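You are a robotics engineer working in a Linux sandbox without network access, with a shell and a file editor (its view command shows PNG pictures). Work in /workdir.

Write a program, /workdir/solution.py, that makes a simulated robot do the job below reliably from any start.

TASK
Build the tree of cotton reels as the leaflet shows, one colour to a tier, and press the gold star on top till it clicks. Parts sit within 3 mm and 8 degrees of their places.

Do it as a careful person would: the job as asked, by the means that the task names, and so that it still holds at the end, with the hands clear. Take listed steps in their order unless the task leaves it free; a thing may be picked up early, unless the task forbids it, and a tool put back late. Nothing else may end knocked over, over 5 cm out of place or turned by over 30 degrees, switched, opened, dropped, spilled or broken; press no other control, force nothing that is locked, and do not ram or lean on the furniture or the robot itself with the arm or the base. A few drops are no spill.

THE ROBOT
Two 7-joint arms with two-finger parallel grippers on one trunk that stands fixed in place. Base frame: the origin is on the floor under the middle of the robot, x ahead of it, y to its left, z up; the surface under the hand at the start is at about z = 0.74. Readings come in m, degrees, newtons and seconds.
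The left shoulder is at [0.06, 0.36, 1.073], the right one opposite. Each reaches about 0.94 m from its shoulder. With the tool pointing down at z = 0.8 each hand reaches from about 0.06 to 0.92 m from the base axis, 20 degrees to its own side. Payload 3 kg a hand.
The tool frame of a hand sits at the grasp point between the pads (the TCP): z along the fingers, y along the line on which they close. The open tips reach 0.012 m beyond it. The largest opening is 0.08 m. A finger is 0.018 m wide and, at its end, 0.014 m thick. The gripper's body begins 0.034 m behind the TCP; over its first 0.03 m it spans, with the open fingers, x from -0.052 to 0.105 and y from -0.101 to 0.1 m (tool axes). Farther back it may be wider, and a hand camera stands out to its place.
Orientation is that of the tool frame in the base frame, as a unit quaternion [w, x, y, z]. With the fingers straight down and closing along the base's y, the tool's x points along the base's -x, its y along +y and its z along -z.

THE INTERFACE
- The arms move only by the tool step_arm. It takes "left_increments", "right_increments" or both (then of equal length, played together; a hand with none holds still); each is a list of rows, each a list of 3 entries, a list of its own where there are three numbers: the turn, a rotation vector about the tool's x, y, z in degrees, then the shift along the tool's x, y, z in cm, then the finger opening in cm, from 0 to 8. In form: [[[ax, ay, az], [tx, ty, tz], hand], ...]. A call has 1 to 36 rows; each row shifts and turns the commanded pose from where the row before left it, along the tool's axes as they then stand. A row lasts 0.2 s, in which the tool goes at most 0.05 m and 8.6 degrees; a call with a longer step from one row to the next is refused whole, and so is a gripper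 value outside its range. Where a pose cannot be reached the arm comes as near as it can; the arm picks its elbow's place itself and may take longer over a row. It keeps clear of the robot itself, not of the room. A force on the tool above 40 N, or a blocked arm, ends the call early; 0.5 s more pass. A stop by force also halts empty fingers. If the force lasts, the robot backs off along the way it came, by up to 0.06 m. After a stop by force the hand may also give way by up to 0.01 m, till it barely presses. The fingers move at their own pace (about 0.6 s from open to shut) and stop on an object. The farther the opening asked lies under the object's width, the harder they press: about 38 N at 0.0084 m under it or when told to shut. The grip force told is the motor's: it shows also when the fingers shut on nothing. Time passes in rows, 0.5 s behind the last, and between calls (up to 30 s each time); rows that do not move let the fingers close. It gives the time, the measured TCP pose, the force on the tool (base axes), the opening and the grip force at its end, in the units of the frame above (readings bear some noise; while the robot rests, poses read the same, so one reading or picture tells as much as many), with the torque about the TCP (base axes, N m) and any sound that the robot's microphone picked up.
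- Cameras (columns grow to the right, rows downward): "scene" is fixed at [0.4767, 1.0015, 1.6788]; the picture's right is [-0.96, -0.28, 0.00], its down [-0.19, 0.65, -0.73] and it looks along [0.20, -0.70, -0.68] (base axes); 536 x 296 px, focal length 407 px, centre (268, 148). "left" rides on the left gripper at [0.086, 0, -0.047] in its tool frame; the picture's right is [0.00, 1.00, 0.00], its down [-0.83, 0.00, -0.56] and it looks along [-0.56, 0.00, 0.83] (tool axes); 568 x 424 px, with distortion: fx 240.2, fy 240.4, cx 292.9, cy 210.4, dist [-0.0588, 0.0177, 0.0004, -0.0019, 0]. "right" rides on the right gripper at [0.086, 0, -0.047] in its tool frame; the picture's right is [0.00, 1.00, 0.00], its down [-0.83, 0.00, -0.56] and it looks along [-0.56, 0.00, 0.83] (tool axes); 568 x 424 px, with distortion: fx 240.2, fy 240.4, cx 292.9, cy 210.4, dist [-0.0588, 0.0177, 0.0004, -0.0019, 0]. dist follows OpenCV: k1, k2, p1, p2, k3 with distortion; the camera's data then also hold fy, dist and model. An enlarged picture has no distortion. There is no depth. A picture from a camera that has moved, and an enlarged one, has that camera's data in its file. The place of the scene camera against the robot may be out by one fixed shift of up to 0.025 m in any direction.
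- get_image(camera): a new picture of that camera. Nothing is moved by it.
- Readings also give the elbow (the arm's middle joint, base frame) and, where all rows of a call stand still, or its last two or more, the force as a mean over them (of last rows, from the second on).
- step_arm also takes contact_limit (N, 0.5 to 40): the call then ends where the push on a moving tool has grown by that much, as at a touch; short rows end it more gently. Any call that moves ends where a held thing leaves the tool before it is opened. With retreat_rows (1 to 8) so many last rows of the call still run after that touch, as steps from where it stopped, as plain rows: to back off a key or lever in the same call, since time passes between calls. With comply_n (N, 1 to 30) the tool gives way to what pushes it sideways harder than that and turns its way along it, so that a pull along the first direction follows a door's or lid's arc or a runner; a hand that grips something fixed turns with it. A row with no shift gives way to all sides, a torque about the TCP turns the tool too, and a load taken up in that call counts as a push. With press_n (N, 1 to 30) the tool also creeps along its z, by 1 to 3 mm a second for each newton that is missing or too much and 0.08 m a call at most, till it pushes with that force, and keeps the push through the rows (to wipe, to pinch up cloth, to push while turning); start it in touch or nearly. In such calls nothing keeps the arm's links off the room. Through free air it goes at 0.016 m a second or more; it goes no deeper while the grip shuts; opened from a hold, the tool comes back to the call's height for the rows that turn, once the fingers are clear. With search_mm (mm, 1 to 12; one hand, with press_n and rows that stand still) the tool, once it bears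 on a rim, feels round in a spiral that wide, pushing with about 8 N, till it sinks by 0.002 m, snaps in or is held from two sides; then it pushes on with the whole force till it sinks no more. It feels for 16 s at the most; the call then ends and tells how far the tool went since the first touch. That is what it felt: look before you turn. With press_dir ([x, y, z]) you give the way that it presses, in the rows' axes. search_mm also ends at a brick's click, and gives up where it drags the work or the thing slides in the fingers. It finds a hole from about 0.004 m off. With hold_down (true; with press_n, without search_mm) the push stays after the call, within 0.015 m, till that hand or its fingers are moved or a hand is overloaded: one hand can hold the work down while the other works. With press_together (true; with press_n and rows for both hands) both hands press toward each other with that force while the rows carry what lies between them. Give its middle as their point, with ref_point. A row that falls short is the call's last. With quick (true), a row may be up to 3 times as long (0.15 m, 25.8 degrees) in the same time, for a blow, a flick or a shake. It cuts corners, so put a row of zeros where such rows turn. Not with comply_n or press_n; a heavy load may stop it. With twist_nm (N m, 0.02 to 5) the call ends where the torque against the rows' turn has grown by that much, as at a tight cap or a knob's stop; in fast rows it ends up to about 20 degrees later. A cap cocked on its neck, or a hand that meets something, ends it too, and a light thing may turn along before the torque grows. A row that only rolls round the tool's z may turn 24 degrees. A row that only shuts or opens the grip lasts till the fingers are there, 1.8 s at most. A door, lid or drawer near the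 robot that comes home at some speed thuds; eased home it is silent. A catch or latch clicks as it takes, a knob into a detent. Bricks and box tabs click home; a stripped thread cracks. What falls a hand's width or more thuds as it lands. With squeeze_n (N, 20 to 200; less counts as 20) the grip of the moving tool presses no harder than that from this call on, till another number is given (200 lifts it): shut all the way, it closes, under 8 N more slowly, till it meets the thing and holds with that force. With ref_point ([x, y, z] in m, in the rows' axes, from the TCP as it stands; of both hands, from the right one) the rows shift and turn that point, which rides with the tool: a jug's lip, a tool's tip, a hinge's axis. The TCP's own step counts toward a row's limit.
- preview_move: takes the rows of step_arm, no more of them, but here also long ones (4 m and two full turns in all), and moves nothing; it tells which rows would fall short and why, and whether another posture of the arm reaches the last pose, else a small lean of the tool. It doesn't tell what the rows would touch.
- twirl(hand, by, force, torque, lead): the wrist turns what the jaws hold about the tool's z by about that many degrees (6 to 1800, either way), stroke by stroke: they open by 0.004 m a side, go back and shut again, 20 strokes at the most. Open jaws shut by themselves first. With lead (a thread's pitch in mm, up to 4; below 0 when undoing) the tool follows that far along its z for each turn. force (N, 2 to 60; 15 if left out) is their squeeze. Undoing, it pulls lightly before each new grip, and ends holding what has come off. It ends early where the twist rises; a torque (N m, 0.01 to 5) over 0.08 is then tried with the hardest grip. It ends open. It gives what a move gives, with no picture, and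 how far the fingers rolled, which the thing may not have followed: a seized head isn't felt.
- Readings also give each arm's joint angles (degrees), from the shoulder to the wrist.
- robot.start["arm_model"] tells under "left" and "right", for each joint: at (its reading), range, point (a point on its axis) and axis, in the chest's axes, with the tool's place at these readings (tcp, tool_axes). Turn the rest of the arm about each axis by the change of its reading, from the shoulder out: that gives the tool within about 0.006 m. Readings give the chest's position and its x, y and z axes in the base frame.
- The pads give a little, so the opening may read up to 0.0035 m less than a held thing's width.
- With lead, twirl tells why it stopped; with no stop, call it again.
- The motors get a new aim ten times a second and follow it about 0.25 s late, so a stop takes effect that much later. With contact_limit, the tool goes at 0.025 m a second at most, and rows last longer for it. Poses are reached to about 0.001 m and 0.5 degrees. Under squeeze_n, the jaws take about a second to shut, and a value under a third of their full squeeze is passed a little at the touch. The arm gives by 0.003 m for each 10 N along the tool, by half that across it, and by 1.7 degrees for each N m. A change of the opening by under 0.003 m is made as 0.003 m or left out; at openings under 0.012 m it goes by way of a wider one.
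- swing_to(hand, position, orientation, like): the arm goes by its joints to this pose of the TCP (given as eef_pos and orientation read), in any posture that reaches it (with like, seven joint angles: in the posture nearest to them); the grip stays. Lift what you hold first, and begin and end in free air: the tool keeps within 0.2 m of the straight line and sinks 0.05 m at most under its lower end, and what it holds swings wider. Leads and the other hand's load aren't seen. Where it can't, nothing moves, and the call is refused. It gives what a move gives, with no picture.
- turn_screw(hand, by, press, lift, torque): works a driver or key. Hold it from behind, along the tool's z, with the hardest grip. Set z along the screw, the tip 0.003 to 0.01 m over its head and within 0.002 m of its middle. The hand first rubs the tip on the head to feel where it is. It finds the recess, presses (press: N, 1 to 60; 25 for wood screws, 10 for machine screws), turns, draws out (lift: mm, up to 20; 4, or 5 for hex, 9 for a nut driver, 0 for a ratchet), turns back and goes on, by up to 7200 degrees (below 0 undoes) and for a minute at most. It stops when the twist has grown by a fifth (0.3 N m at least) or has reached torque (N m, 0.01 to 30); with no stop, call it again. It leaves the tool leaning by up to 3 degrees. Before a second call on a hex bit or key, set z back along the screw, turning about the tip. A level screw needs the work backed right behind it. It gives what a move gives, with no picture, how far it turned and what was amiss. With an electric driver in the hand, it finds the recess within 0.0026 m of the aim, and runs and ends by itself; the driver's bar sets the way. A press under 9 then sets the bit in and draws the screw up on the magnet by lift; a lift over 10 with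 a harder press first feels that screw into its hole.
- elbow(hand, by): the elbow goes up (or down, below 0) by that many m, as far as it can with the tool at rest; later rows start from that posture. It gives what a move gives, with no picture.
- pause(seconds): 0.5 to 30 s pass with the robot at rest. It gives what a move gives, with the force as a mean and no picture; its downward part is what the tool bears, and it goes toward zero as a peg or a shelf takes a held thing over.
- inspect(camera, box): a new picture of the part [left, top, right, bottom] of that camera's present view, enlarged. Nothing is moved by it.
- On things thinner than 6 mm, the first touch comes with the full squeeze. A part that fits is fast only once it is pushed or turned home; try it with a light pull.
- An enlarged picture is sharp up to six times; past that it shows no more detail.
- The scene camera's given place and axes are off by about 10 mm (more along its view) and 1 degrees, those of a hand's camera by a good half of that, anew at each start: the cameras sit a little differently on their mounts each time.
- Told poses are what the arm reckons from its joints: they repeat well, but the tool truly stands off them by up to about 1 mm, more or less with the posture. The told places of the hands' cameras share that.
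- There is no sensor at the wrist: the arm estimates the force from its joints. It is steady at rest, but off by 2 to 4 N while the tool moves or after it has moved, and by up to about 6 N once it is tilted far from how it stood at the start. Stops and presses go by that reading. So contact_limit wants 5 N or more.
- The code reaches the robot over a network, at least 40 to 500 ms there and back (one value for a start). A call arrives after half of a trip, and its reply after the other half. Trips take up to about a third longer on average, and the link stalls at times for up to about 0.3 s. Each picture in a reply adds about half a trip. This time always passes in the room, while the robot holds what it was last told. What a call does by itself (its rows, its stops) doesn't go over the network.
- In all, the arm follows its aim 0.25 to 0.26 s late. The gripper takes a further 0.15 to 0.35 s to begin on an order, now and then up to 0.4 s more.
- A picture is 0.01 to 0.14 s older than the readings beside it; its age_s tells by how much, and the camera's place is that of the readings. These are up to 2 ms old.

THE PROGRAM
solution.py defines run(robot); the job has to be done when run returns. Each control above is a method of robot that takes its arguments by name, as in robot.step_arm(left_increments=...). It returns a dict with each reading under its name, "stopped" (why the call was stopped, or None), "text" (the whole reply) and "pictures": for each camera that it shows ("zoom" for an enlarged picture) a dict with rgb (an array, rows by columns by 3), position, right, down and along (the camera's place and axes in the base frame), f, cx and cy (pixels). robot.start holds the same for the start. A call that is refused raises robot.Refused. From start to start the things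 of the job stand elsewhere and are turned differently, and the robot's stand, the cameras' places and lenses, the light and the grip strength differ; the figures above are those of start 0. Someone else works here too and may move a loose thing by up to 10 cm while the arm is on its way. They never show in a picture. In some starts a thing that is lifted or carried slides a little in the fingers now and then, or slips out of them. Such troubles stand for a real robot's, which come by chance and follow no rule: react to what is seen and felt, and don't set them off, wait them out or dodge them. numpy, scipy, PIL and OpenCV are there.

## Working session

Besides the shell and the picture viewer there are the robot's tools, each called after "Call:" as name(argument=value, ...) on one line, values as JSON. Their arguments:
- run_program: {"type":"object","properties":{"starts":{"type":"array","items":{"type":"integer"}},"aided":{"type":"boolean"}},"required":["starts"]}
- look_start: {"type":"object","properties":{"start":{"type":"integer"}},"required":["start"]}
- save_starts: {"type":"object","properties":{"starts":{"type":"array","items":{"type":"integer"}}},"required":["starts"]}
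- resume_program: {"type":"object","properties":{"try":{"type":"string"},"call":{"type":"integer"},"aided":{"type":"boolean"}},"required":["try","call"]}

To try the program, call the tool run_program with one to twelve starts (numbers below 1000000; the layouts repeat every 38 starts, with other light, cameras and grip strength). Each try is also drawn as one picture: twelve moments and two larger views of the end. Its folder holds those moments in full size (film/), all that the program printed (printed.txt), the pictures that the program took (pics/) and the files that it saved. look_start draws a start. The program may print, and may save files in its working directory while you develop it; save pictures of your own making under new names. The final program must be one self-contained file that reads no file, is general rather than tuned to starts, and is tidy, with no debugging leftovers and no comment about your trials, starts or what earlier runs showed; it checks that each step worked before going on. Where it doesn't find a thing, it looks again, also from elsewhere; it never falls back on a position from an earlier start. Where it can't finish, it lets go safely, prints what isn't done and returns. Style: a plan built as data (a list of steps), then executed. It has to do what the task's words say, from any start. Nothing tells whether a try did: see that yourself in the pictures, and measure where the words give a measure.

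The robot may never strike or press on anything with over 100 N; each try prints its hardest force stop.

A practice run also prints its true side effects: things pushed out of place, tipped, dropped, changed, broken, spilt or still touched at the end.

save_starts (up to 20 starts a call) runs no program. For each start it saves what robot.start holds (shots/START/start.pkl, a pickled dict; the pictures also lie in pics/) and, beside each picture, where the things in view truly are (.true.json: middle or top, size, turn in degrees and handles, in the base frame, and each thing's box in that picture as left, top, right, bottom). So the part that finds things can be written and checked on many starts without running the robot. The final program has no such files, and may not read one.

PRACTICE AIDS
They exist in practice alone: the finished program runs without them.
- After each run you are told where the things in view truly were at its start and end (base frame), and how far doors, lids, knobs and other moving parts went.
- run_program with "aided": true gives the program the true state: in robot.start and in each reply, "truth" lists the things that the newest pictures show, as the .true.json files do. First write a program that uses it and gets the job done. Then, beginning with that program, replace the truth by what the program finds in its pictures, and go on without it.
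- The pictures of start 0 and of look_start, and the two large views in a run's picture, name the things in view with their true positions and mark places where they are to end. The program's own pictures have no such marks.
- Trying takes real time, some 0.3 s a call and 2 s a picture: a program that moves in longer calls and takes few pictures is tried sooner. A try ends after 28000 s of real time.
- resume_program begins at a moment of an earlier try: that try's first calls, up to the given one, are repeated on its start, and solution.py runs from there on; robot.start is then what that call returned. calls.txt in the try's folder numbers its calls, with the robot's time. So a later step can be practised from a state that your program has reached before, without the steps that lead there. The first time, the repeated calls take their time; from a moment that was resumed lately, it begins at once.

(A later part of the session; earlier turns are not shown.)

```bash
cd /workdir && cat src/40_search.py src/50_hand.py
```

```text
# ---------------------------------------------------------------------------------------------
# Finding parts whose place is not known
# ---------------------------------------------------------------------------------------------

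STANDING = np.array([0.004, 0.004, 0.0007, 0.3, 0.3, 8.0])   # freedom of a part on a level face
ROUGHLY = np.array([0.01, 0.01, 0.01, 1.5, 1.5, 8.0])        # and before the camera is calibrated
GOOD_FIT = 0.4


@cache
def postures(shape, fallen):
    """The ways in which a part may stand, or lie, over a point of the ground."""
    if fallen:
        lying = turn("y", 90)
        return [upright(0, 0, REEL_RADIUS, yaw) @ Pose(lying @ (-shape.height / 2 * UP), lying)
                for yaw in range(0, 180, 10)]
    if not shape.period:
        return [upright(0, 0, 0)]
    count = round(np.radians(shape.period) * shape.radius / 0.005)
    return [upright(0, 0, 0, shape.period * ((i + 0.5) / count - 0.5)) for i in range(count)]


@cache
def marks(shape, posture):
    """For each of its colours, points just inside and just outside the edges that show from above."""
    above = Camera(Pose(2 * UP, turn("x", 180)), 3000, (200, 200), (400, 400))
    edges = model_edges(above, Part(shape, posture), [], most=48)
    points = posture.apply(edges.points)
    outward = 0.0016 * np.insert(edges.normals, 2, 0.0, axis=1) @ above.pose.R.T
    return {colour: ((points - outward)[edges.colours == colour], (points + outward)[edges.colours == colour])
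            for colour in np.unique(edges.colours)}


def likely_parts(view, shapes, centre, radius, fallen=False):
    """Slides each shape's marks over the level ground round centre. Gives (contrast, part) pairs."""
    cell, layer = 0.0015, 0.003
    half, rim = round(radius / cell), round((max(shape.radius for shape in shapes) + 0.02) / cell)
    steps = np.arange(-half - rim, half + rim + 1) * cell
    grid = centre + np.stack(np.meshgrid(steps, steps, [0.0], indexing="ij"), axis=-1)[:, :, 0]

    @cache
    def plan_view(colour, height):
        return sample(view.shares[colour], view.project(grid + height * layer * UP))

    def mean_share(colour, points):
        total = np.zeros((2 * half + 1, 2 * half + 1), np.float32)
        for i, j, height in np.round(points / [cell, cell, layer]).astype(int):
            total += plan_view(colour, height)[rim + i:rim + i + 2 * half + 1, rim + j:rim + j + 2 * half + 1]
        return total / len(points)

    found = []
    for shape in shapes:
        poses = postures(shape, fallen)
        contrasts = np.array([np.min([mean_share(colour, inside) - mean_share(colour, outside)
                                      for colour, (inside, outside) in marks(shape, pose).items()], axis=0)
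                              for pose in poses])
        best = contrasts.max(axis=0)
        for i, j in np.argwhere((best > 0.24) & (best == ndimage.maximum_filter(best, 13))):
            pose = poses[contrasts[:, i, j].argmax()].shifted(grid[rim + i, rim + j])
            found.append((best[i, j], Part(shape, pose)))
    return sorted(found, key=lambda pair: -pair[0])


def fit_on_ground(view, part, others, freedom=STANDING):
    """Fits a part that stands or lies on something level."""
    return fit(view, part, others, freedom, pivot=Pose(part.middle))


def find_parts(view, shapes, centre, radius, known, freedom=STANDING, fallen=False):
    """The parts of these shapes, other than the known ones, that the view shows on the ground round centre."""
    found = []
    for _, part in likely_parts(view, shapes, centre, radius, fallen):
        if any(np.linalg.norm(part.middle - other.middle) < 0.024 for other in (*found, *known)):
            continue
        turns = range(0, 180, 20) if part.shape is STAR else (0,)
        best = max((fit_on_ground(view, replace(part, pose=part.pose @ upright(0, 0, 0, by)), [*found, *known], freedom)
                    for by in turns), key=lambda each: each.score)
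        if best.score > (0.68 if part.shape is STAR else GOOD_FIT):
            found.append(replace(part, pose=best.pose))
    return found


def solve_mount(sightings, base_pose, height_freedom):
    """Where a camera truly sits on its hand, and where the base is, from its beads in several views.

    Also gives by how far the beads' edges then miss.
    """
    freedom = np.array([0.006, 0.006, 0.006, 0.8, 0.8, 0.8, 0.02, 0.02, height_freedom, 5.0])

    def unpack(x):
        x = x * freedom
        return x[:6], base_pose.nudged([*x[6:9], 0, 0, x[9]])

    def misses(x):
        mount, pose = unpack(x)
        return np.concatenate([edge_gaps(view, pose, each.edges, each.seen, view.told.nudged(mount))
                               [each.edges.colours == RED] / view.scale(pose.p) for view, each in sightings])

    best = least_squares(lambda x: np.r_[misses(x) / 0.001, x], np.zeros(10), loss="soft_l1").x
    return *unpack(best), float(np.sqrt(np.mean(misses(best) ** 2)))


# ---------------------------------------------------------------------------------------------
# The hands
# ---------------------------------------------------------------------------------------------

DOWN = np.diag([-1.0, 1.0, -1.0])
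UPPER_ARM, FOREARM, FOREARM_CRANK = 0.327, 0.393, 12.0
WRIST_BEHIND, WRIST_ASIDE, WRIST_REACH = 0.207, 0.088, 0.712
ROLL_RANGE, LEAST_BEND = (-200.0, 95.0), 3.0
ROW_SHIFT, ROW_TURN = 0.04, 7.5
WIDEST = 0.08


@dataclass(frozen=True, eq=False)
class Stance:
    """A pose of a hand whose fingers close on a level line.

    At yaw 0 the camera is on the robot's side. Tilt swings the fingertips away from the camera's side.
    """
    p: np.ndarray
    yaw: float
    tilt: float

    @property
    def pose(self):
        return Pose(self.p, hand_axes(self.yaw, self.tilt))

    def shifted(self, shift):
        return replace(self, p=self.p + shift)

    def at_least(self, z):
        return self.shifted(max(0.0, z - self.p[2]) * UP)

    def steps_to(self, other, shift=ROW_SHIFT):
        """The stances on the straight way to the other, a row apart."""
        count = int(np.ceil(max(1, np.linalg.norm(other.p - self.p) / shift,
                                np.hypot(other.yaw - self.yaw, other.tilt - self.tilt) / ROW_TURN)))
        return [Stance(self.p + share * (other.p - self.p), self.yaw + share * (other.yaw - self.yaw),
                       self.tilt + share * (other.tilt - self.tilt)) for share in np.arange(1, count + 1) / count]


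@cache
def hand_axes(yaw, tilt):
    return turn("z", yaw) @ turn("y", -tilt) @ DOWN


def box_points(x, y, z, spacing=0.006):
    """Points all over the faces of a box."""
    axes = [np.linspace(*side, int(abs(side[1] - side[0]) / spacing) + 2) for side in (x, y, z)]
    points = np.stack(np.meshgrid(*axes, indexing="ij"), axis=-1)
    outer = np.ones(points.shape[:3], bool)
    outer[1:-1, 1:-1, 1:-1] = False
    return points[outer]


@cache
def hand_points(opening):
    """The hand's outside in the tool frame: fingers, palm, wrist and camera."""
    gap = opening / 2
    finger = np.vstack([box_points((-0.009, 0.009), (gap, gap + 0.014), (0.002, 0.012), 0.004),
                        box_points((-0.009, 0.009), (gap, gap + 0.018), (-0.009, 0.002)),
                        box_points((-0.010, 0.010), (gap + 0.004, gap + 0.026), (-0.034, -0.012))])
    return np.vstack([finger, finger * [1, -1, 1],
                      box_points((-0.022, 0.022), (-0.104, 0.104), (-0.045, -0.034)),
                      box_points((-0.032, 0.032), (-0.104, 0.104), (-0.110, -0.045), 0.009),
                      box_points((-0.045, 0.045), (-0.045, 0.045), (-0.200, -0.110), 0.012),
                      box_points((-0.052, -0.030), (-0.030, 0.030), (-0.085, -0.045)),
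                      box_points((0.030, 0.080), (-0.020, 0.020), (-0.090, -0.058)),
                      box_points((0.080, 0.108), (-0.020, 0.020), (-0.090, -0.047))])


@cache
def finger_shape(opening):
    """What the fingers may hide from the hand's camera."""
    outline = np.array([(-0.001, 0.014), (0.016, 0.014), (0.032, -0.022), (0.032, -0.06), (-0.001, -0.06)])
    return Shape("fingers", tuple(Prism(UNKNOWN, (outline + [opening / 2, 0]) * [side, 1], 0.012) for side in (1, -1)))


class Hand:
    def __init__(self, robot, name):
        self.robot, self.name = robot, name
        self.side = 1 if name == "left" else -1
        self.reading = robot.start
        self.shoulder = np.array(robot.start["chest position"]) + [0.06, 0.36 * self.side, 0.0]
        self.rest = Stance(self.shoulder + [0.36, 0.13 * self.side, -0.02], 0.0, 0.0)
        told, *self.lens = told_camera(robot.start["pictures"][name])
        self.eye = self.pose.inverse() @ told
        self.mount, self.cast, self.table_tint = np.zeros(6), np.zeros(2), None
        self.opening = min(self.width, WIDEST)
        self.held = None   # the part in the fingers, with its pose in the tool frame
        self.heard = ""
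        self.resync()

    @property
    def pose(self):
        w, x, y, z = self.reading[f"{self.name}_orientation"]
        return Pose(np.array(self.reading[f"{self.name}_eef_pos"]), Rotation.from_quat([x, y, z, w]).as_matrix())

    @property
    def width(self):
        return self.reading[f"{self.name}_gripper_width"]

    def in_the_way(self, pose=None):
        """The fingers and what they hold, as parts, with the hand where it is or at that pose."""
        own = [Part(finger_shape(round(self.width, 3)), upright(0, 0, 0))] + [self.held] * bool(self.held)
        return [replace(part, pose=(pose or self.pose) @ part.pose) for part in own]

    def outline(self):
        """Points on the hand and on what it holds, in the tool frame."""
        if not self.held:
            return hand_points(round(self.opening, 3))
        return np.vstack([hand_points(round(self.width, 3)), self.held.corners, self.held.pose.p])

    def resync(self):
        """Takes the measured pose for the commanded one, which the rows are counted from."""
        self.commanded = self.pose
        yaw, pitch, _ = Rotation.from_matrix(self.pose.R @ DOWN).as_euler("ZYX", degrees=True)
        about = self.heading(self.pose.p) + self.side * self.reading[f"{self.name}_joint angles"][6]
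        self.aim = Stance(self.pose.p, about + wrap(yaw - about), -pitch)

    # What the arm can reach

    def heading(self, point):
        return bearing(point - self.shoulder)

    def wrist(self, stance):
        """How far the wrist would be from the shoulder, and about how far it would be rolled and bent."""
        axes = stance.pose.R
        to_wrist = stance.p - WRIST_BEHIND * axes[:, 2] - self.shoulder
        across = axes[:, :2] @ (to_wrist @ axes[:, :2])
        to_wrist = to_wrist - WRIST_ASIDE * across / np.linalg.norm(across)
        stretch = np.linalg.norm(to_wrist)
        at_wrist = np.arccos(min(1.0, (stretch ** 2 + FOREARM ** 2 - UPPER_ARM ** 2) / (2 * stretch * FOREARM)))
        slope = np.arcsin(-to_wrist[2] / stretch) + at_wrist + np.radians(FOREARM_CRANK)
        outward = level(bearing(to_wrist))
        forearm = np.cos(slope) * outward - np.sin(slope) * UP
        about = stance.yaw - self.heading(stance.p)
        roll = self.side * (about + wrap(bearing(-forearm @ axes) - about))
        inward, aside = -axes[:, 2] @ (np.sin(slope) * outward + np.cos(slope) * UP), np.cross(outward, UP) @ axes[:, 2]
        return stretch, roll, np.degrees(inward + abs(aside) / 2)

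    def reaches(self, stance):
        stretch, roll, bend = self.wrist(stance)
        return stretch <= WRIST_REACH and ROLL_RANGE[0] <= roll <= ROLL_RANGE[1] and bend >= LEAST_BEND

    def drawn_in(self, stance):
        """The stance, moved toward the shoulder as far as the arm's length asks."""
        for _ in range(4):
            stance = stance.shifted(-max(0.0, self.wrist(stance)[0] - WRIST_REACH) * level(self.heading(stance.p)))
        return stance

    # Moving

    def follow(self, stances, **options):
        """Plays a row for each stance. Gives the reason if the robot stopped them early."""
        for first in range(0, len(stances), 36):
            rows = []
            for self.aim in stances[first:first + 36]:
                step, self.commanded = self.commanded.inverse() @ self.aim.pose, self.aim.pose
                rows.append([Rotation.from_matrix(step.R).as_rotvec(degrees=True).tolist(),
                             (100 * step.p).tolist(), 100 * self.opening])
            self.reading = self.robot.step_arm(**{f"{self.name}_increments": rows}, **options)
            text = self.reading["text"]
            self.heard += "".join(line for line in text.splitlines() if line.startswith("heard"))
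            if self.reading["stopped"] or "out of reach" in text:
                self.resync()
                return self.reading["stopped"] or "out of reach"
        return None

    def move(self, *waypoints, shift=ROW_SHIFT, **options):
        """Goes straight from each waypoint to the next, through free air."""
        stances = []
        for start, end in zip((self.aim, *waypoints), waypoints):
            stances += start.steps_to(end, shift)
        stopped = self.follow(stances, **options)
        if stopped:
            raise Trouble(f"the {self.name} hand's move ended early: {stopped}")
        if np.linalg.norm(self.pose.p - self.aim.p) > 0.003:
            self.follow([self.aim] * 3)
            if np.linalg.norm(self.pose.p - self.aim.p) > 0.003:
                self.resync()

    def unwind(self):
        """Brings the arm back to a posture like the one it began in. The elbow wanders during work."""
        x, y, z, w = Rotation.from_matrix(self.aim.pose.R).as_quat()
        with suppress(self.robot.Refused):
            self.reading = self.robot.swing_to(hand=self.name, position=self.aim.p.tolist(), orientation=[w, x, y, z],
                                               like=list(self.robot.start[f"{self.name}_joint angles"]))
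            self.commanded = self.aim.pose

    def trim(self, stance, within):
        """Works off the last millimetre by which the hand, or what it holds, is beside its place."""
        point = self.held.pose.p if self.held else np.zeros(3)
        for _ in range(4):
            miss = (stance.pose.apply(point) - self.pose.apply(point)) * [1, 1, 0]
            if np.linalg.norm(miss) < within:
                return
            self.move(self.aim.shifted(miss))

    def lower(self, by, force, shift=0.005):
        """Goes down until that far or until it meets that force. Tells whether it met it."""
        start = self.aim
        stopped = self.follow(start.steps_to(start.shifted(-by * UP), shift), contact_limit=force)
        if stopped and "on the row's line" in stopped:
            self.aim = start.shifted((self.pose.p[2] - start.p[2]) * UP)
            self.commanded = self.aim.pose
        elif stopped:
            raise Trouble(f"the {self.name} hand's way down ended early: {stopped}")
        return bool(stopped)

    def feel_for_hole(self):
        self.follow([self.aim] * 6, press_n=8, search_mm=4, press_dir=(self.aim.pose.R.T @ -UP).tolist())

    def ease(self):
        """Takes the push off what the hand bears on."""
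        self.follow(self.aim.steps_to(self.aim.at_least(self.pose.p[2])))

    def set_opening(self, opening):
        self.opening = min(opening, WIDEST)
        self.follow([self.aim] * 2)

    # Looking

    def camera(self, pose=None):
        return Camera((pose or self.pose) @ self.eye, *self.lens)

    def look(self, points):
        """An enlarged picture round the points, taken with the arm at rest."""
        for _ in range(4):
            before, self.reading = self.pose, self.robot.pause(seconds=0.5)
            if np.linalg.norm(self.pose.p - before.p) < 0.0008:
                break
        low, high = self.camera().box(points, margin=14)
        if np.any(high - low < 20):
            raise Trouble(f"the {self.name} camera does not face what it should look at")
        reply = self.robot.inspect(camera=self.name, box=[*low.tolist(), *high.tolist()])
        return View(reply["pictures"]["zoom"], self.mount, self.cast)

    def viewpoint(self, target, distance, swing=0.0, tilt=-20.0):
        """A stance from which the camera faces the target, tilted further where the arm is too short."""
        yaw = self.heading(target) + swing
        for tilt in np.arange(tilt, 21.0, 5.0):
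            axes = hand_axes(yaw, tilt)
            stance = Stance(target - axes @ self.eye.apply(distance * UP), yaw, tilt)
            if self.reaches(stance):
                break
        return self.drawn_in(stance)
```

```bash
cd /workdir && cat src/60_planning.py src/70_scene.py
```

```text
# ---------------------------------------------------------------------------------------------
# Choosing grasps
# ---------------------------------------------------------------------------------------------

MAP_LOW, MAP_SIZE, MAP_CELL = np.array([0.1, -0.9]), np.array([550, 900]), 0.002
MARGINS = (0.002, 0.004, 0.008, 0.012)
ROOM_COSTS = (np.inf, 4.0, 1.5, 0.4, 0.0)   # by the number of margins that are kept
CLUTTER_HEIGHT = 0.045
TILTS = (0, 8, 15, 22, -10, -20, -28, -35, -42, -48)
GRIP_GAP, RELEASE_GAP = 0.018, 0.010


def map_cells(points):
    cells = np.clip(np.round((points[..., :2] - MAP_LOW) / MAP_CELL).astype(int), 0, MAP_SIZE - 1)
    return cells[..., 0], cells[..., 1]


def map_points(z):
    return np.insert(np.moveaxis(np.indices(MAP_SIZE), 0, -1) * MAP_CELL + MAP_LOW, 2, z, axis=-1)


def grown(image, by):
    width = 2 * round(by / MAP_CELL) + 1
    return cv2.dilate(image, cv2.getStructuringElement(cv2.MORPH_ELLIPSE, (width, width)))


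class Ground:
    """How high the table is built up at each place, by the known parts and by whatever else is there."""

    def __init__(self, table, parts, bare):
        self.table = table
        heights = np.full(MAP_SIZE, table, np.float32)
        solids = [part.pose.apply(solid.corners) for part in parts for solid in part.shape.solids]
        for points in sorted(solids, key=lambda points: points[:, 2].max()):
            hull = cv2.convexHull(np.round(16 * (points[:, 1::-1] - MAP_LOW[::-1]) / MAP_CELL).astype(np.int32))
            cv2.fillConvexPoly(heights, hull, points[:, 2].max(), shift=4)
        self.covered = heights > table + 0.001
        self.clutter = ~bare & (grown(self.covered.astype(np.uint8), 0.008) == 0)
        self.layers = [grown(heights, margin) + margin / 2 for margin in MARGINS]

    def cost(self, points):
        """What speaks against bringing these points down from above: infinite if they would touch a part."""
        cells = map_cells(points)
        kept = sum(bool(np.all(points[:, 2] > layer[cells])) for layer in self.layers)
        in_clutter = np.sum(self.clutter[cells] & (points[:, 2] < self.table + CLUTTER_HEIGHT))
        return ROOM_COSTS[kept] + min(3.0, in_clutter / 20)

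    def lift(self, points):
        """How far these points have to rise to pass over everything."""
        tops = np.maximum(self.layers[-1][map_cells(points)], self.table + SMALL_TIER.height)
        return float(np.max(tops + 0.012 - points[:, 2]))

    def free_radius(self):
        """How far each cell is from anything but bare table."""
        return ndimage.distance_transform_edt(~(self.covered | self.clutter)) * MAP_CELL


def stance_cost(hand, stance, opening, ground):
    if not hand.reaches(stance):
        return np.inf
    stretch, roll, bend = hand.wrist(stance)
    awkward = max(0.0, stretch - 0.69) * 50 + max(0.0, roll - 60, -185 - roll) / 25 + max(0.0, 15 - bend) / 10
    return (abs(stance.tilt) / 25 + abs(roll) / 150 + awkward
            + ground.cost(stance.pose.apply(hand_points(round(opening, 3)))))


def hand_yaws(hand, point, first=0.0, spacing=15.0):
    """The yaws, a spacing apart from the first, through which the wrist can roll at that point."""
    ends = hand.heading(point) + hand.side * np.array(ROLL_RANGE)
    return first + spacing * np.arange(np.ceil((ends.min() - first) / spacing), (ends.max() - first) / spacing)


def grasps(hand, part, ground, own_ground):
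    """The (cost, stance) pairs in which the hand could take the part."""
    shape, opening = part.shape, part.shape.grip_width + GRIP_GAP
    if part.pose.lean > 45:
        yaws = hand_yaws(hand, part.middle, bearing(part.pose.R[:, 2]), 180.0)
    else:
        yaws = hand_yaws(hand, part.middle, *((part.pose.yaw, 180.0) if shape is STAR else ()))
    for rank, height in enumerate(shape.grip_heights):
        point = part.pose.apply(height * UP)
        for stance in (Stance(point, yaw, tilt) for yaw in yaws for tilt in TILTS):
            cost = 0.7 * rank + stance_cost(hand, stance, opening, ground)
            if cost < np.inf and own_ground.cost(stance.pose.apply(hand_points(round(opening, 3)))) < np.inf:
                yield cost, stance


def stance_for(grip, goal, yaw):
    """The stance with that yaw which stands a part, held at the pose grip in the tool frame, on goal."""
    axis = DOWN @ grip.R[:, 2]
    tilt = round(float(np.degrees(np.arctan2(axis[0], axis[2]))), 2)
    return Stance(goal.p - hand_axes(yaw, tilt) @ grip.p, yaw, tilt)


def placings(hand, shape, grip, goal, ground, any_turn):
    """The (cost, stance) pairs in which the hand could put a part, held at the pose grip, on goal."""
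    if any_turn:
        yaws = hand_yaws(hand, goal.p)
    else:
        yaws = hand_yaws(hand, goal.p, goal.yaw - (stance_for(grip, goal, 0.0).pose @ grip).yaw, shape.period)
    stances = (stance_for(grip, goal, yaw) for yaw in yaws)
    costs = ((stance_cost(hand, stance, shape.grip_width + RELEASE_GAP, ground), stance) for stance in stances)
    return [pair for pair in costs if pair[0] < np.inf]


def best_placing(options, yaw, any_turn):
    """The best of the placings for a hand that comes with that yaw. A part is turned as little as may be."""
    per_degree = 1 / 200 if any_turn else 1 / 8
    return min(((cost + per_degree * abs(stance.yaw - yaw), stance) for cost, stance in options),
               key=lambda pair: pair[0], default=(np.inf, None))


Carry = namedtuple("Carry", "cost hand part grasp goal")
NO_CARRY = Carry(np.inf, None, None, None, None)


def best_carry(hand, part, options, goal, ground, any_turn):
    """The best of the grasp options for bringing the part to goal."""
    best, known = NO_CARRY, {}
    for cost, grasp in sorted(options, key=lambda pair: pair[0]):
        if cost >= best.cost:
            break
        grip = grasp.pose.inverse() @ part.pose
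        key = tuple(np.round(np.r_[1000 * grip.p, 100 * grip.R[:, 2], 0 if any_turn else grasp.yaw]))
        if key not in known:
            known[key] = placings(hand, part.shape, grip, goal, ground, any_turn)
        cost += best_placing(known[key], grasp.yaw, any_turn)[0]
        if cost < best.cost:
            best = Carry(cost, hand, part, grasp, goal)
    return best


# ---------------------------------------------------------------------------------------------
# Keeping track of the table
# ---------------------------------------------------------------------------------------------

SWEEP = (0.28, 0.08, -0.08, -0.28)   # sideways places at which the table is looked over
SWEEP_AHEAD, SWEEP_DISTANCE = 0.74, 0.30
HELD_FAST = np.array([0.0003, 0.0003, 0.0003, 0.3, 0.3, 0.5])
HELD_LOOSELY = np.array([0.004, 0.0007, 0.004, 1.0, 8.0, 3.0])


class Scene:
    """What is known of the table and the parts, and how the hands get about over them and look."""

    def __init__(self, robot):
        self.hands = [Hand(robot, name) for name in ("left", "right")]
        self.active = self.hands[1]
        self.table = 0.74
        self.bare = np.ones(MAP_SIZE, bool)
        self.tree = []    # the base and all that has been seated, from the bottom up
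        self.loose = []
        self.stood = []   # places where parts have been seen to stand: all between them is table

    def ground(self, without=None):
        return Ground(self.table, self.others(without), self.bare)

    def others(self, part=None):
        return [other for other in self.tree + self.loose if other is not part]

    def disc(self, shape):
        return next(part for part in self.tree if part.shape is shape)

    def due(self, shape):
        """How many parts of that shape should be lying about."""
        placed = self.tree + [hand.held for hand in self.hands if hand.held]
        return KIT[shape] - sum(part.shape is shape for part in placed)

    def nearer_hand(self, point):
        holders = [hand for hand in self.hands if hand.held]
        return min(holders or self.hands, key=lambda hand: apart(hand.shoulder, point) - 0.1 * (hand is self.active))

    # Getting about

    def above(self, hand, stance):
        """The stance, raised until the hand and its load are clear of everything."""
        return stance.shifted(max(0.0, self.ground().lift(stance.pose.apply(hand.outline()))) * UP)

    def travel(self, hand, goal):
        """Rises as far as needed, crosses over and comes down to the goal. The other hand makes way."""
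        if hand is not self.active:
            self.park()
            self.active = hand
        ground, outline = self.ground(), hand.outline()
        way = [hand.aim, hand.aim, *hand.aim.steps_to(goal), goal]
        height = max(stance.p[2] + ground.lift(stance.pose.apply(outline)) for stance in map(hand.drawn_in, way))
        hand.move(*(hand.drawn_in(stance.at_least(height)) for stance in way), goal)

    def park(self):
        self.travel(self.active, self.active.rest)
        self.active.unwind()

    def view_of(self, hand, centre, radius, distance=0.24, swing=0.0, tilt=-20.0):
        self.travel(hand, hand.drawn_in(self.above(hand, hand.viewpoint(centre, distance, swing, tilt))))
        return hand.look(centre + circle(radius))

    def sweep(self, swing=0.0):
        """Views that together cover the table in front of the robot, each with its hand and middle."""
        for y in SWEEP:
            hand, centre = self.hands[y < 0], np.array([SWEEP_AHEAD, y, self.table])
            yield self.view_of(hand, centre, 0.3, SWEEP_DISTANCE, swing - hand.heading(centre)), hand, centre

    # The base, and the cameras' true places

    def find_base(self):
        for swing in (0.0, 40.0):
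            for view, hand, centre in self.sweep(swing):
                found = find_parts(view, [BASE], centre, 0.3, hand.in_the_way(), ROUGHLY)
                if found:
                    pose = found[0].pose
                    self.tree = [Part(BASE, upright(*pose.p[:2], self.table, wrap(pose.yaw, BASE.period)))]
                    return
        raise Trouble("the base is nowhere to be seen")

    def calibrate(self, hand):
        """Learns the camera's true place and colour cast, and the table's height, from views of the base."""
        for _ in range(3):
            base, sightings = self.tree[0], []
            for swing, tilt in ((0, -20), (45, -5), (0, 15), (-45, -5)):
                view = self.view_of(hand, base.pose.apply(BASE.deck * UP), 0.12, 0.25, swing, tilt)
                for found in find_parts(view, [BASE], base.pose.p, 0.03, hand.in_the_way(), ROUGHLY)[:1]:
                    pose = found.pose @ upright(0, 0, 0, BASE.period * round((base.pose.yaw - found.pose.yaw) / BASE.period))
                    sightings.append((view, fit(view, Part(BASE, pose), hand.in_the_way(), ROUGHLY)))
            if len(sightings) >= 3 and all(each.score > GOOD_FIT for _, each in sightings):
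                first = hand is self.hands[0]
                mount, pose, miss = solve_mount(sightings, base.pose, 0.02 if first else 0.0005)
                if miss < 0.0007:
                    view, seen = sightings[0]
                    wood = sample(view.tint, view.project(seen.pose.apply(circle(0.05, BASE.deck, 90)))[None])
                    hand.mount, hand.cast = mount, np.median(wood[0], axis=0) - WOOD_TINT
                    self.table = pose.p[2] if first else (self.table + pose.p[2]) / 2
                    base.pose = upright(*pose.p[:2], self.table, pose.yaw)
                    return
            self.find_base()
        raise Trouble(f"the {hand.name} camera's views of the base do not agree")

    # The tree

    def follow_disc(self, view, hand, disc):
        """Fits a disc of the tree in the view and moves the tree along. Tells whether it fitted."""
        seen = fit_on_ground(view, disc, self.others(disc) + hand.in_the_way())
        if seen.score > GOOD_FIT:
            self.move_disc(disc, seen.pose)
        return seen.score > GOOD_FIT

    def move_disc(self, disc, pose):
        """The whole tree shifts with a disc, but only what rides on it turns with it."""
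        before, after = disc.pose, upright(*pose.p[:2], disc.pose.p[2], pose.yaw)
        for number, part in enumerate(self.tree):
            rides = number >= self.tree.index(disc)
            part.pose = after @ before.inverse() @ part.pose if rides else part.pose.shifted(after.p - before.p)

    def locate_tree(self):
        """Looks down on the tree for the place and turn of each disc."""
        discs = [part for part in self.tree if part.shape.pegs]
        top = discs[-1]
        for swing, distance in ((0, 0.24), (0, 0.30), (45, 0.30), (-45, 0.36)):
            hand = self.nearer_hand(top.pose.p)
            view = self.view_of(hand, top.pose.p, 0.12 if distance < 0.3 else 0.25, distance, swing)
            if not self.follow_disc(view, hand, top):
                for _, found in likely_parts(view, [top.shape], top.pose.p, 0.15)[:1]:
                    yaw = top.pose.yaw + wrap(found.pose.yaw - top.pose.yaw, top.shape.period)
                    self.move_disc(discs[0], upright(*found.pose.p, discs[0].pose.yaw + yaw - top.pose.yaw))
                continue
            if all([self.follow_disc(view, hand, disc) for disc in discs]):
                return
        raise Trouble("the tree cannot be made out")

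    # Loose parts

    def take_stock(self, view, hand, centre, radius):
        """Notes the loose parts and the bare table that the view shows round centre."""
        shapes = [shape for shape in KIT if self.due(shape)]
        hiding = self.tree + hand.in_the_way()
        found = find_parts(view, shapes, centre, radius, hiding)
        self.stood += [part.middle[:2] for part in found]
        unseen = [part for part in self.loose if all(apart(part.middle, other.middle) > 0.024 for other in found)]
        unseen.sort(key=lambda part: -apart(part.middle, centre))
        self.loose = [part for shape in shapes for part in [each for each in found + unseen if each.shape is shape][:self.due(shape)]]

        points = map_points(self.table)
        drawn = draw(view, hiding + self.loose, np.zeros(2, int), view.size)
        open_view = cv2.erode((drawn.owner < 0).astype(np.float32), np.ones((7, 7)))
        pixels = view.project(points)
        shown = sample(open_view, pixels) > 0.9
        tint = sample(cv2.GaussianBlur(view.tint, (0, 0), 1.5), pixels)
        ring = np.abs(np.linalg.norm(points - self.tree[0].pose.p, axis=-1) - BASE.radius - 0.03) < 0.015
        if hand.table_tint is None and np.sum(shown & ring) > 300:
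            hand.table_tint = np.median(tint[shown & ring], axis=0)
        if hand.table_tint is not None:
            self.bare[shown] = np.linalg.norm(tint[shown] - hand.table_tint, axis=-1) < 0.13

    def survey(self, swing=0.0):
        for view, hand, centre in self.sweep(swing):
            self.take_stock(view, hand, centre, 0.3)

    def look_round(self, point, radius=0.14):
        centre = np.array([*point[:2], self.table])
        hand = self.nearer_hand(centre)
        self.take_stock(self.view_of(hand, centre, radius + 0.03), hand, centre, radius)

    # What a hand holds

    def check_grip(self, hand):
        """Looks whether the held part has slid in the fingers, and notes how it now sits."""
        fingers, part = hand.in_the_way()
        view = hand.look(np.vstack([part.corners, part.pose.apply(circle(part.shape.radius + 0.005, -0.008))]))
        others, pivot = self.others() + [fingers], upright(*hand.pose.p, hand.aim.yaw)
        best = fit(view, part, others, HELD_FAST, 0.001, pivot)
        best = best._replace(score=best.score + 0.06)
        for drop, pitch in ((0, 0), (0.005, 0), (0.01, 0), *((drop, pitch) for pitch in (-12, 12, -25, 25) for drop in (0, 0.006))):
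            pose = pivot.nudged([0, 0, -drop, 0, pitch, 0]) @ pivot.inverse() @ part.pose
            best = max(best, fit(view, replace(part, pose=pose), others, HELD_LOOSELY, 0.004, pivot), key=lambda each: each.score)
            if best.score > 0.7:
                break
        if best.score > GOOD_FIT:
            hand.held.pose = hand.pose.inverse() @ best.pose

    def sight(self, hand, place, disc):
        """A stance close above the place from which the camera sees the disc's beads past the hand's load."""
        beads = disc.pose.apply(np.array(disc.shape.beads))
        best = None
        for ahead, aside in ((0, 0), (0.04, 0), (0, 0.05), (0, -0.05), (0.08, 0), (0, 0.1), (0, -0.1), (0.12, 0), (0.05, 0.13), (0.05, -0.13)):
            stance = self.above(hand, place.shifted(turn("z", place.yaw) @ [ahead, aside, 0]))
            camera, parts = hand.camera(stance.pose), [disc, *self.tree, *hand.in_the_way(stance.pose)]
            pixels = np.round(camera.project(beads[camera.shows(beads, 15)])).astype(int)
            count = sum(np.all(draw(camera, parts, pixel - 2, pixel + 3).owner == 0)
                        and draw(camera, parts, pixel, pixel + 1).colour[0, 0] == RED for pixel in pixels)
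            if hand.reaches(stance) and (best is None or count > best[0]):
                best = count, stance
                if count >= min(3, len(beads) - 1):
                    break
        return best[1]
```

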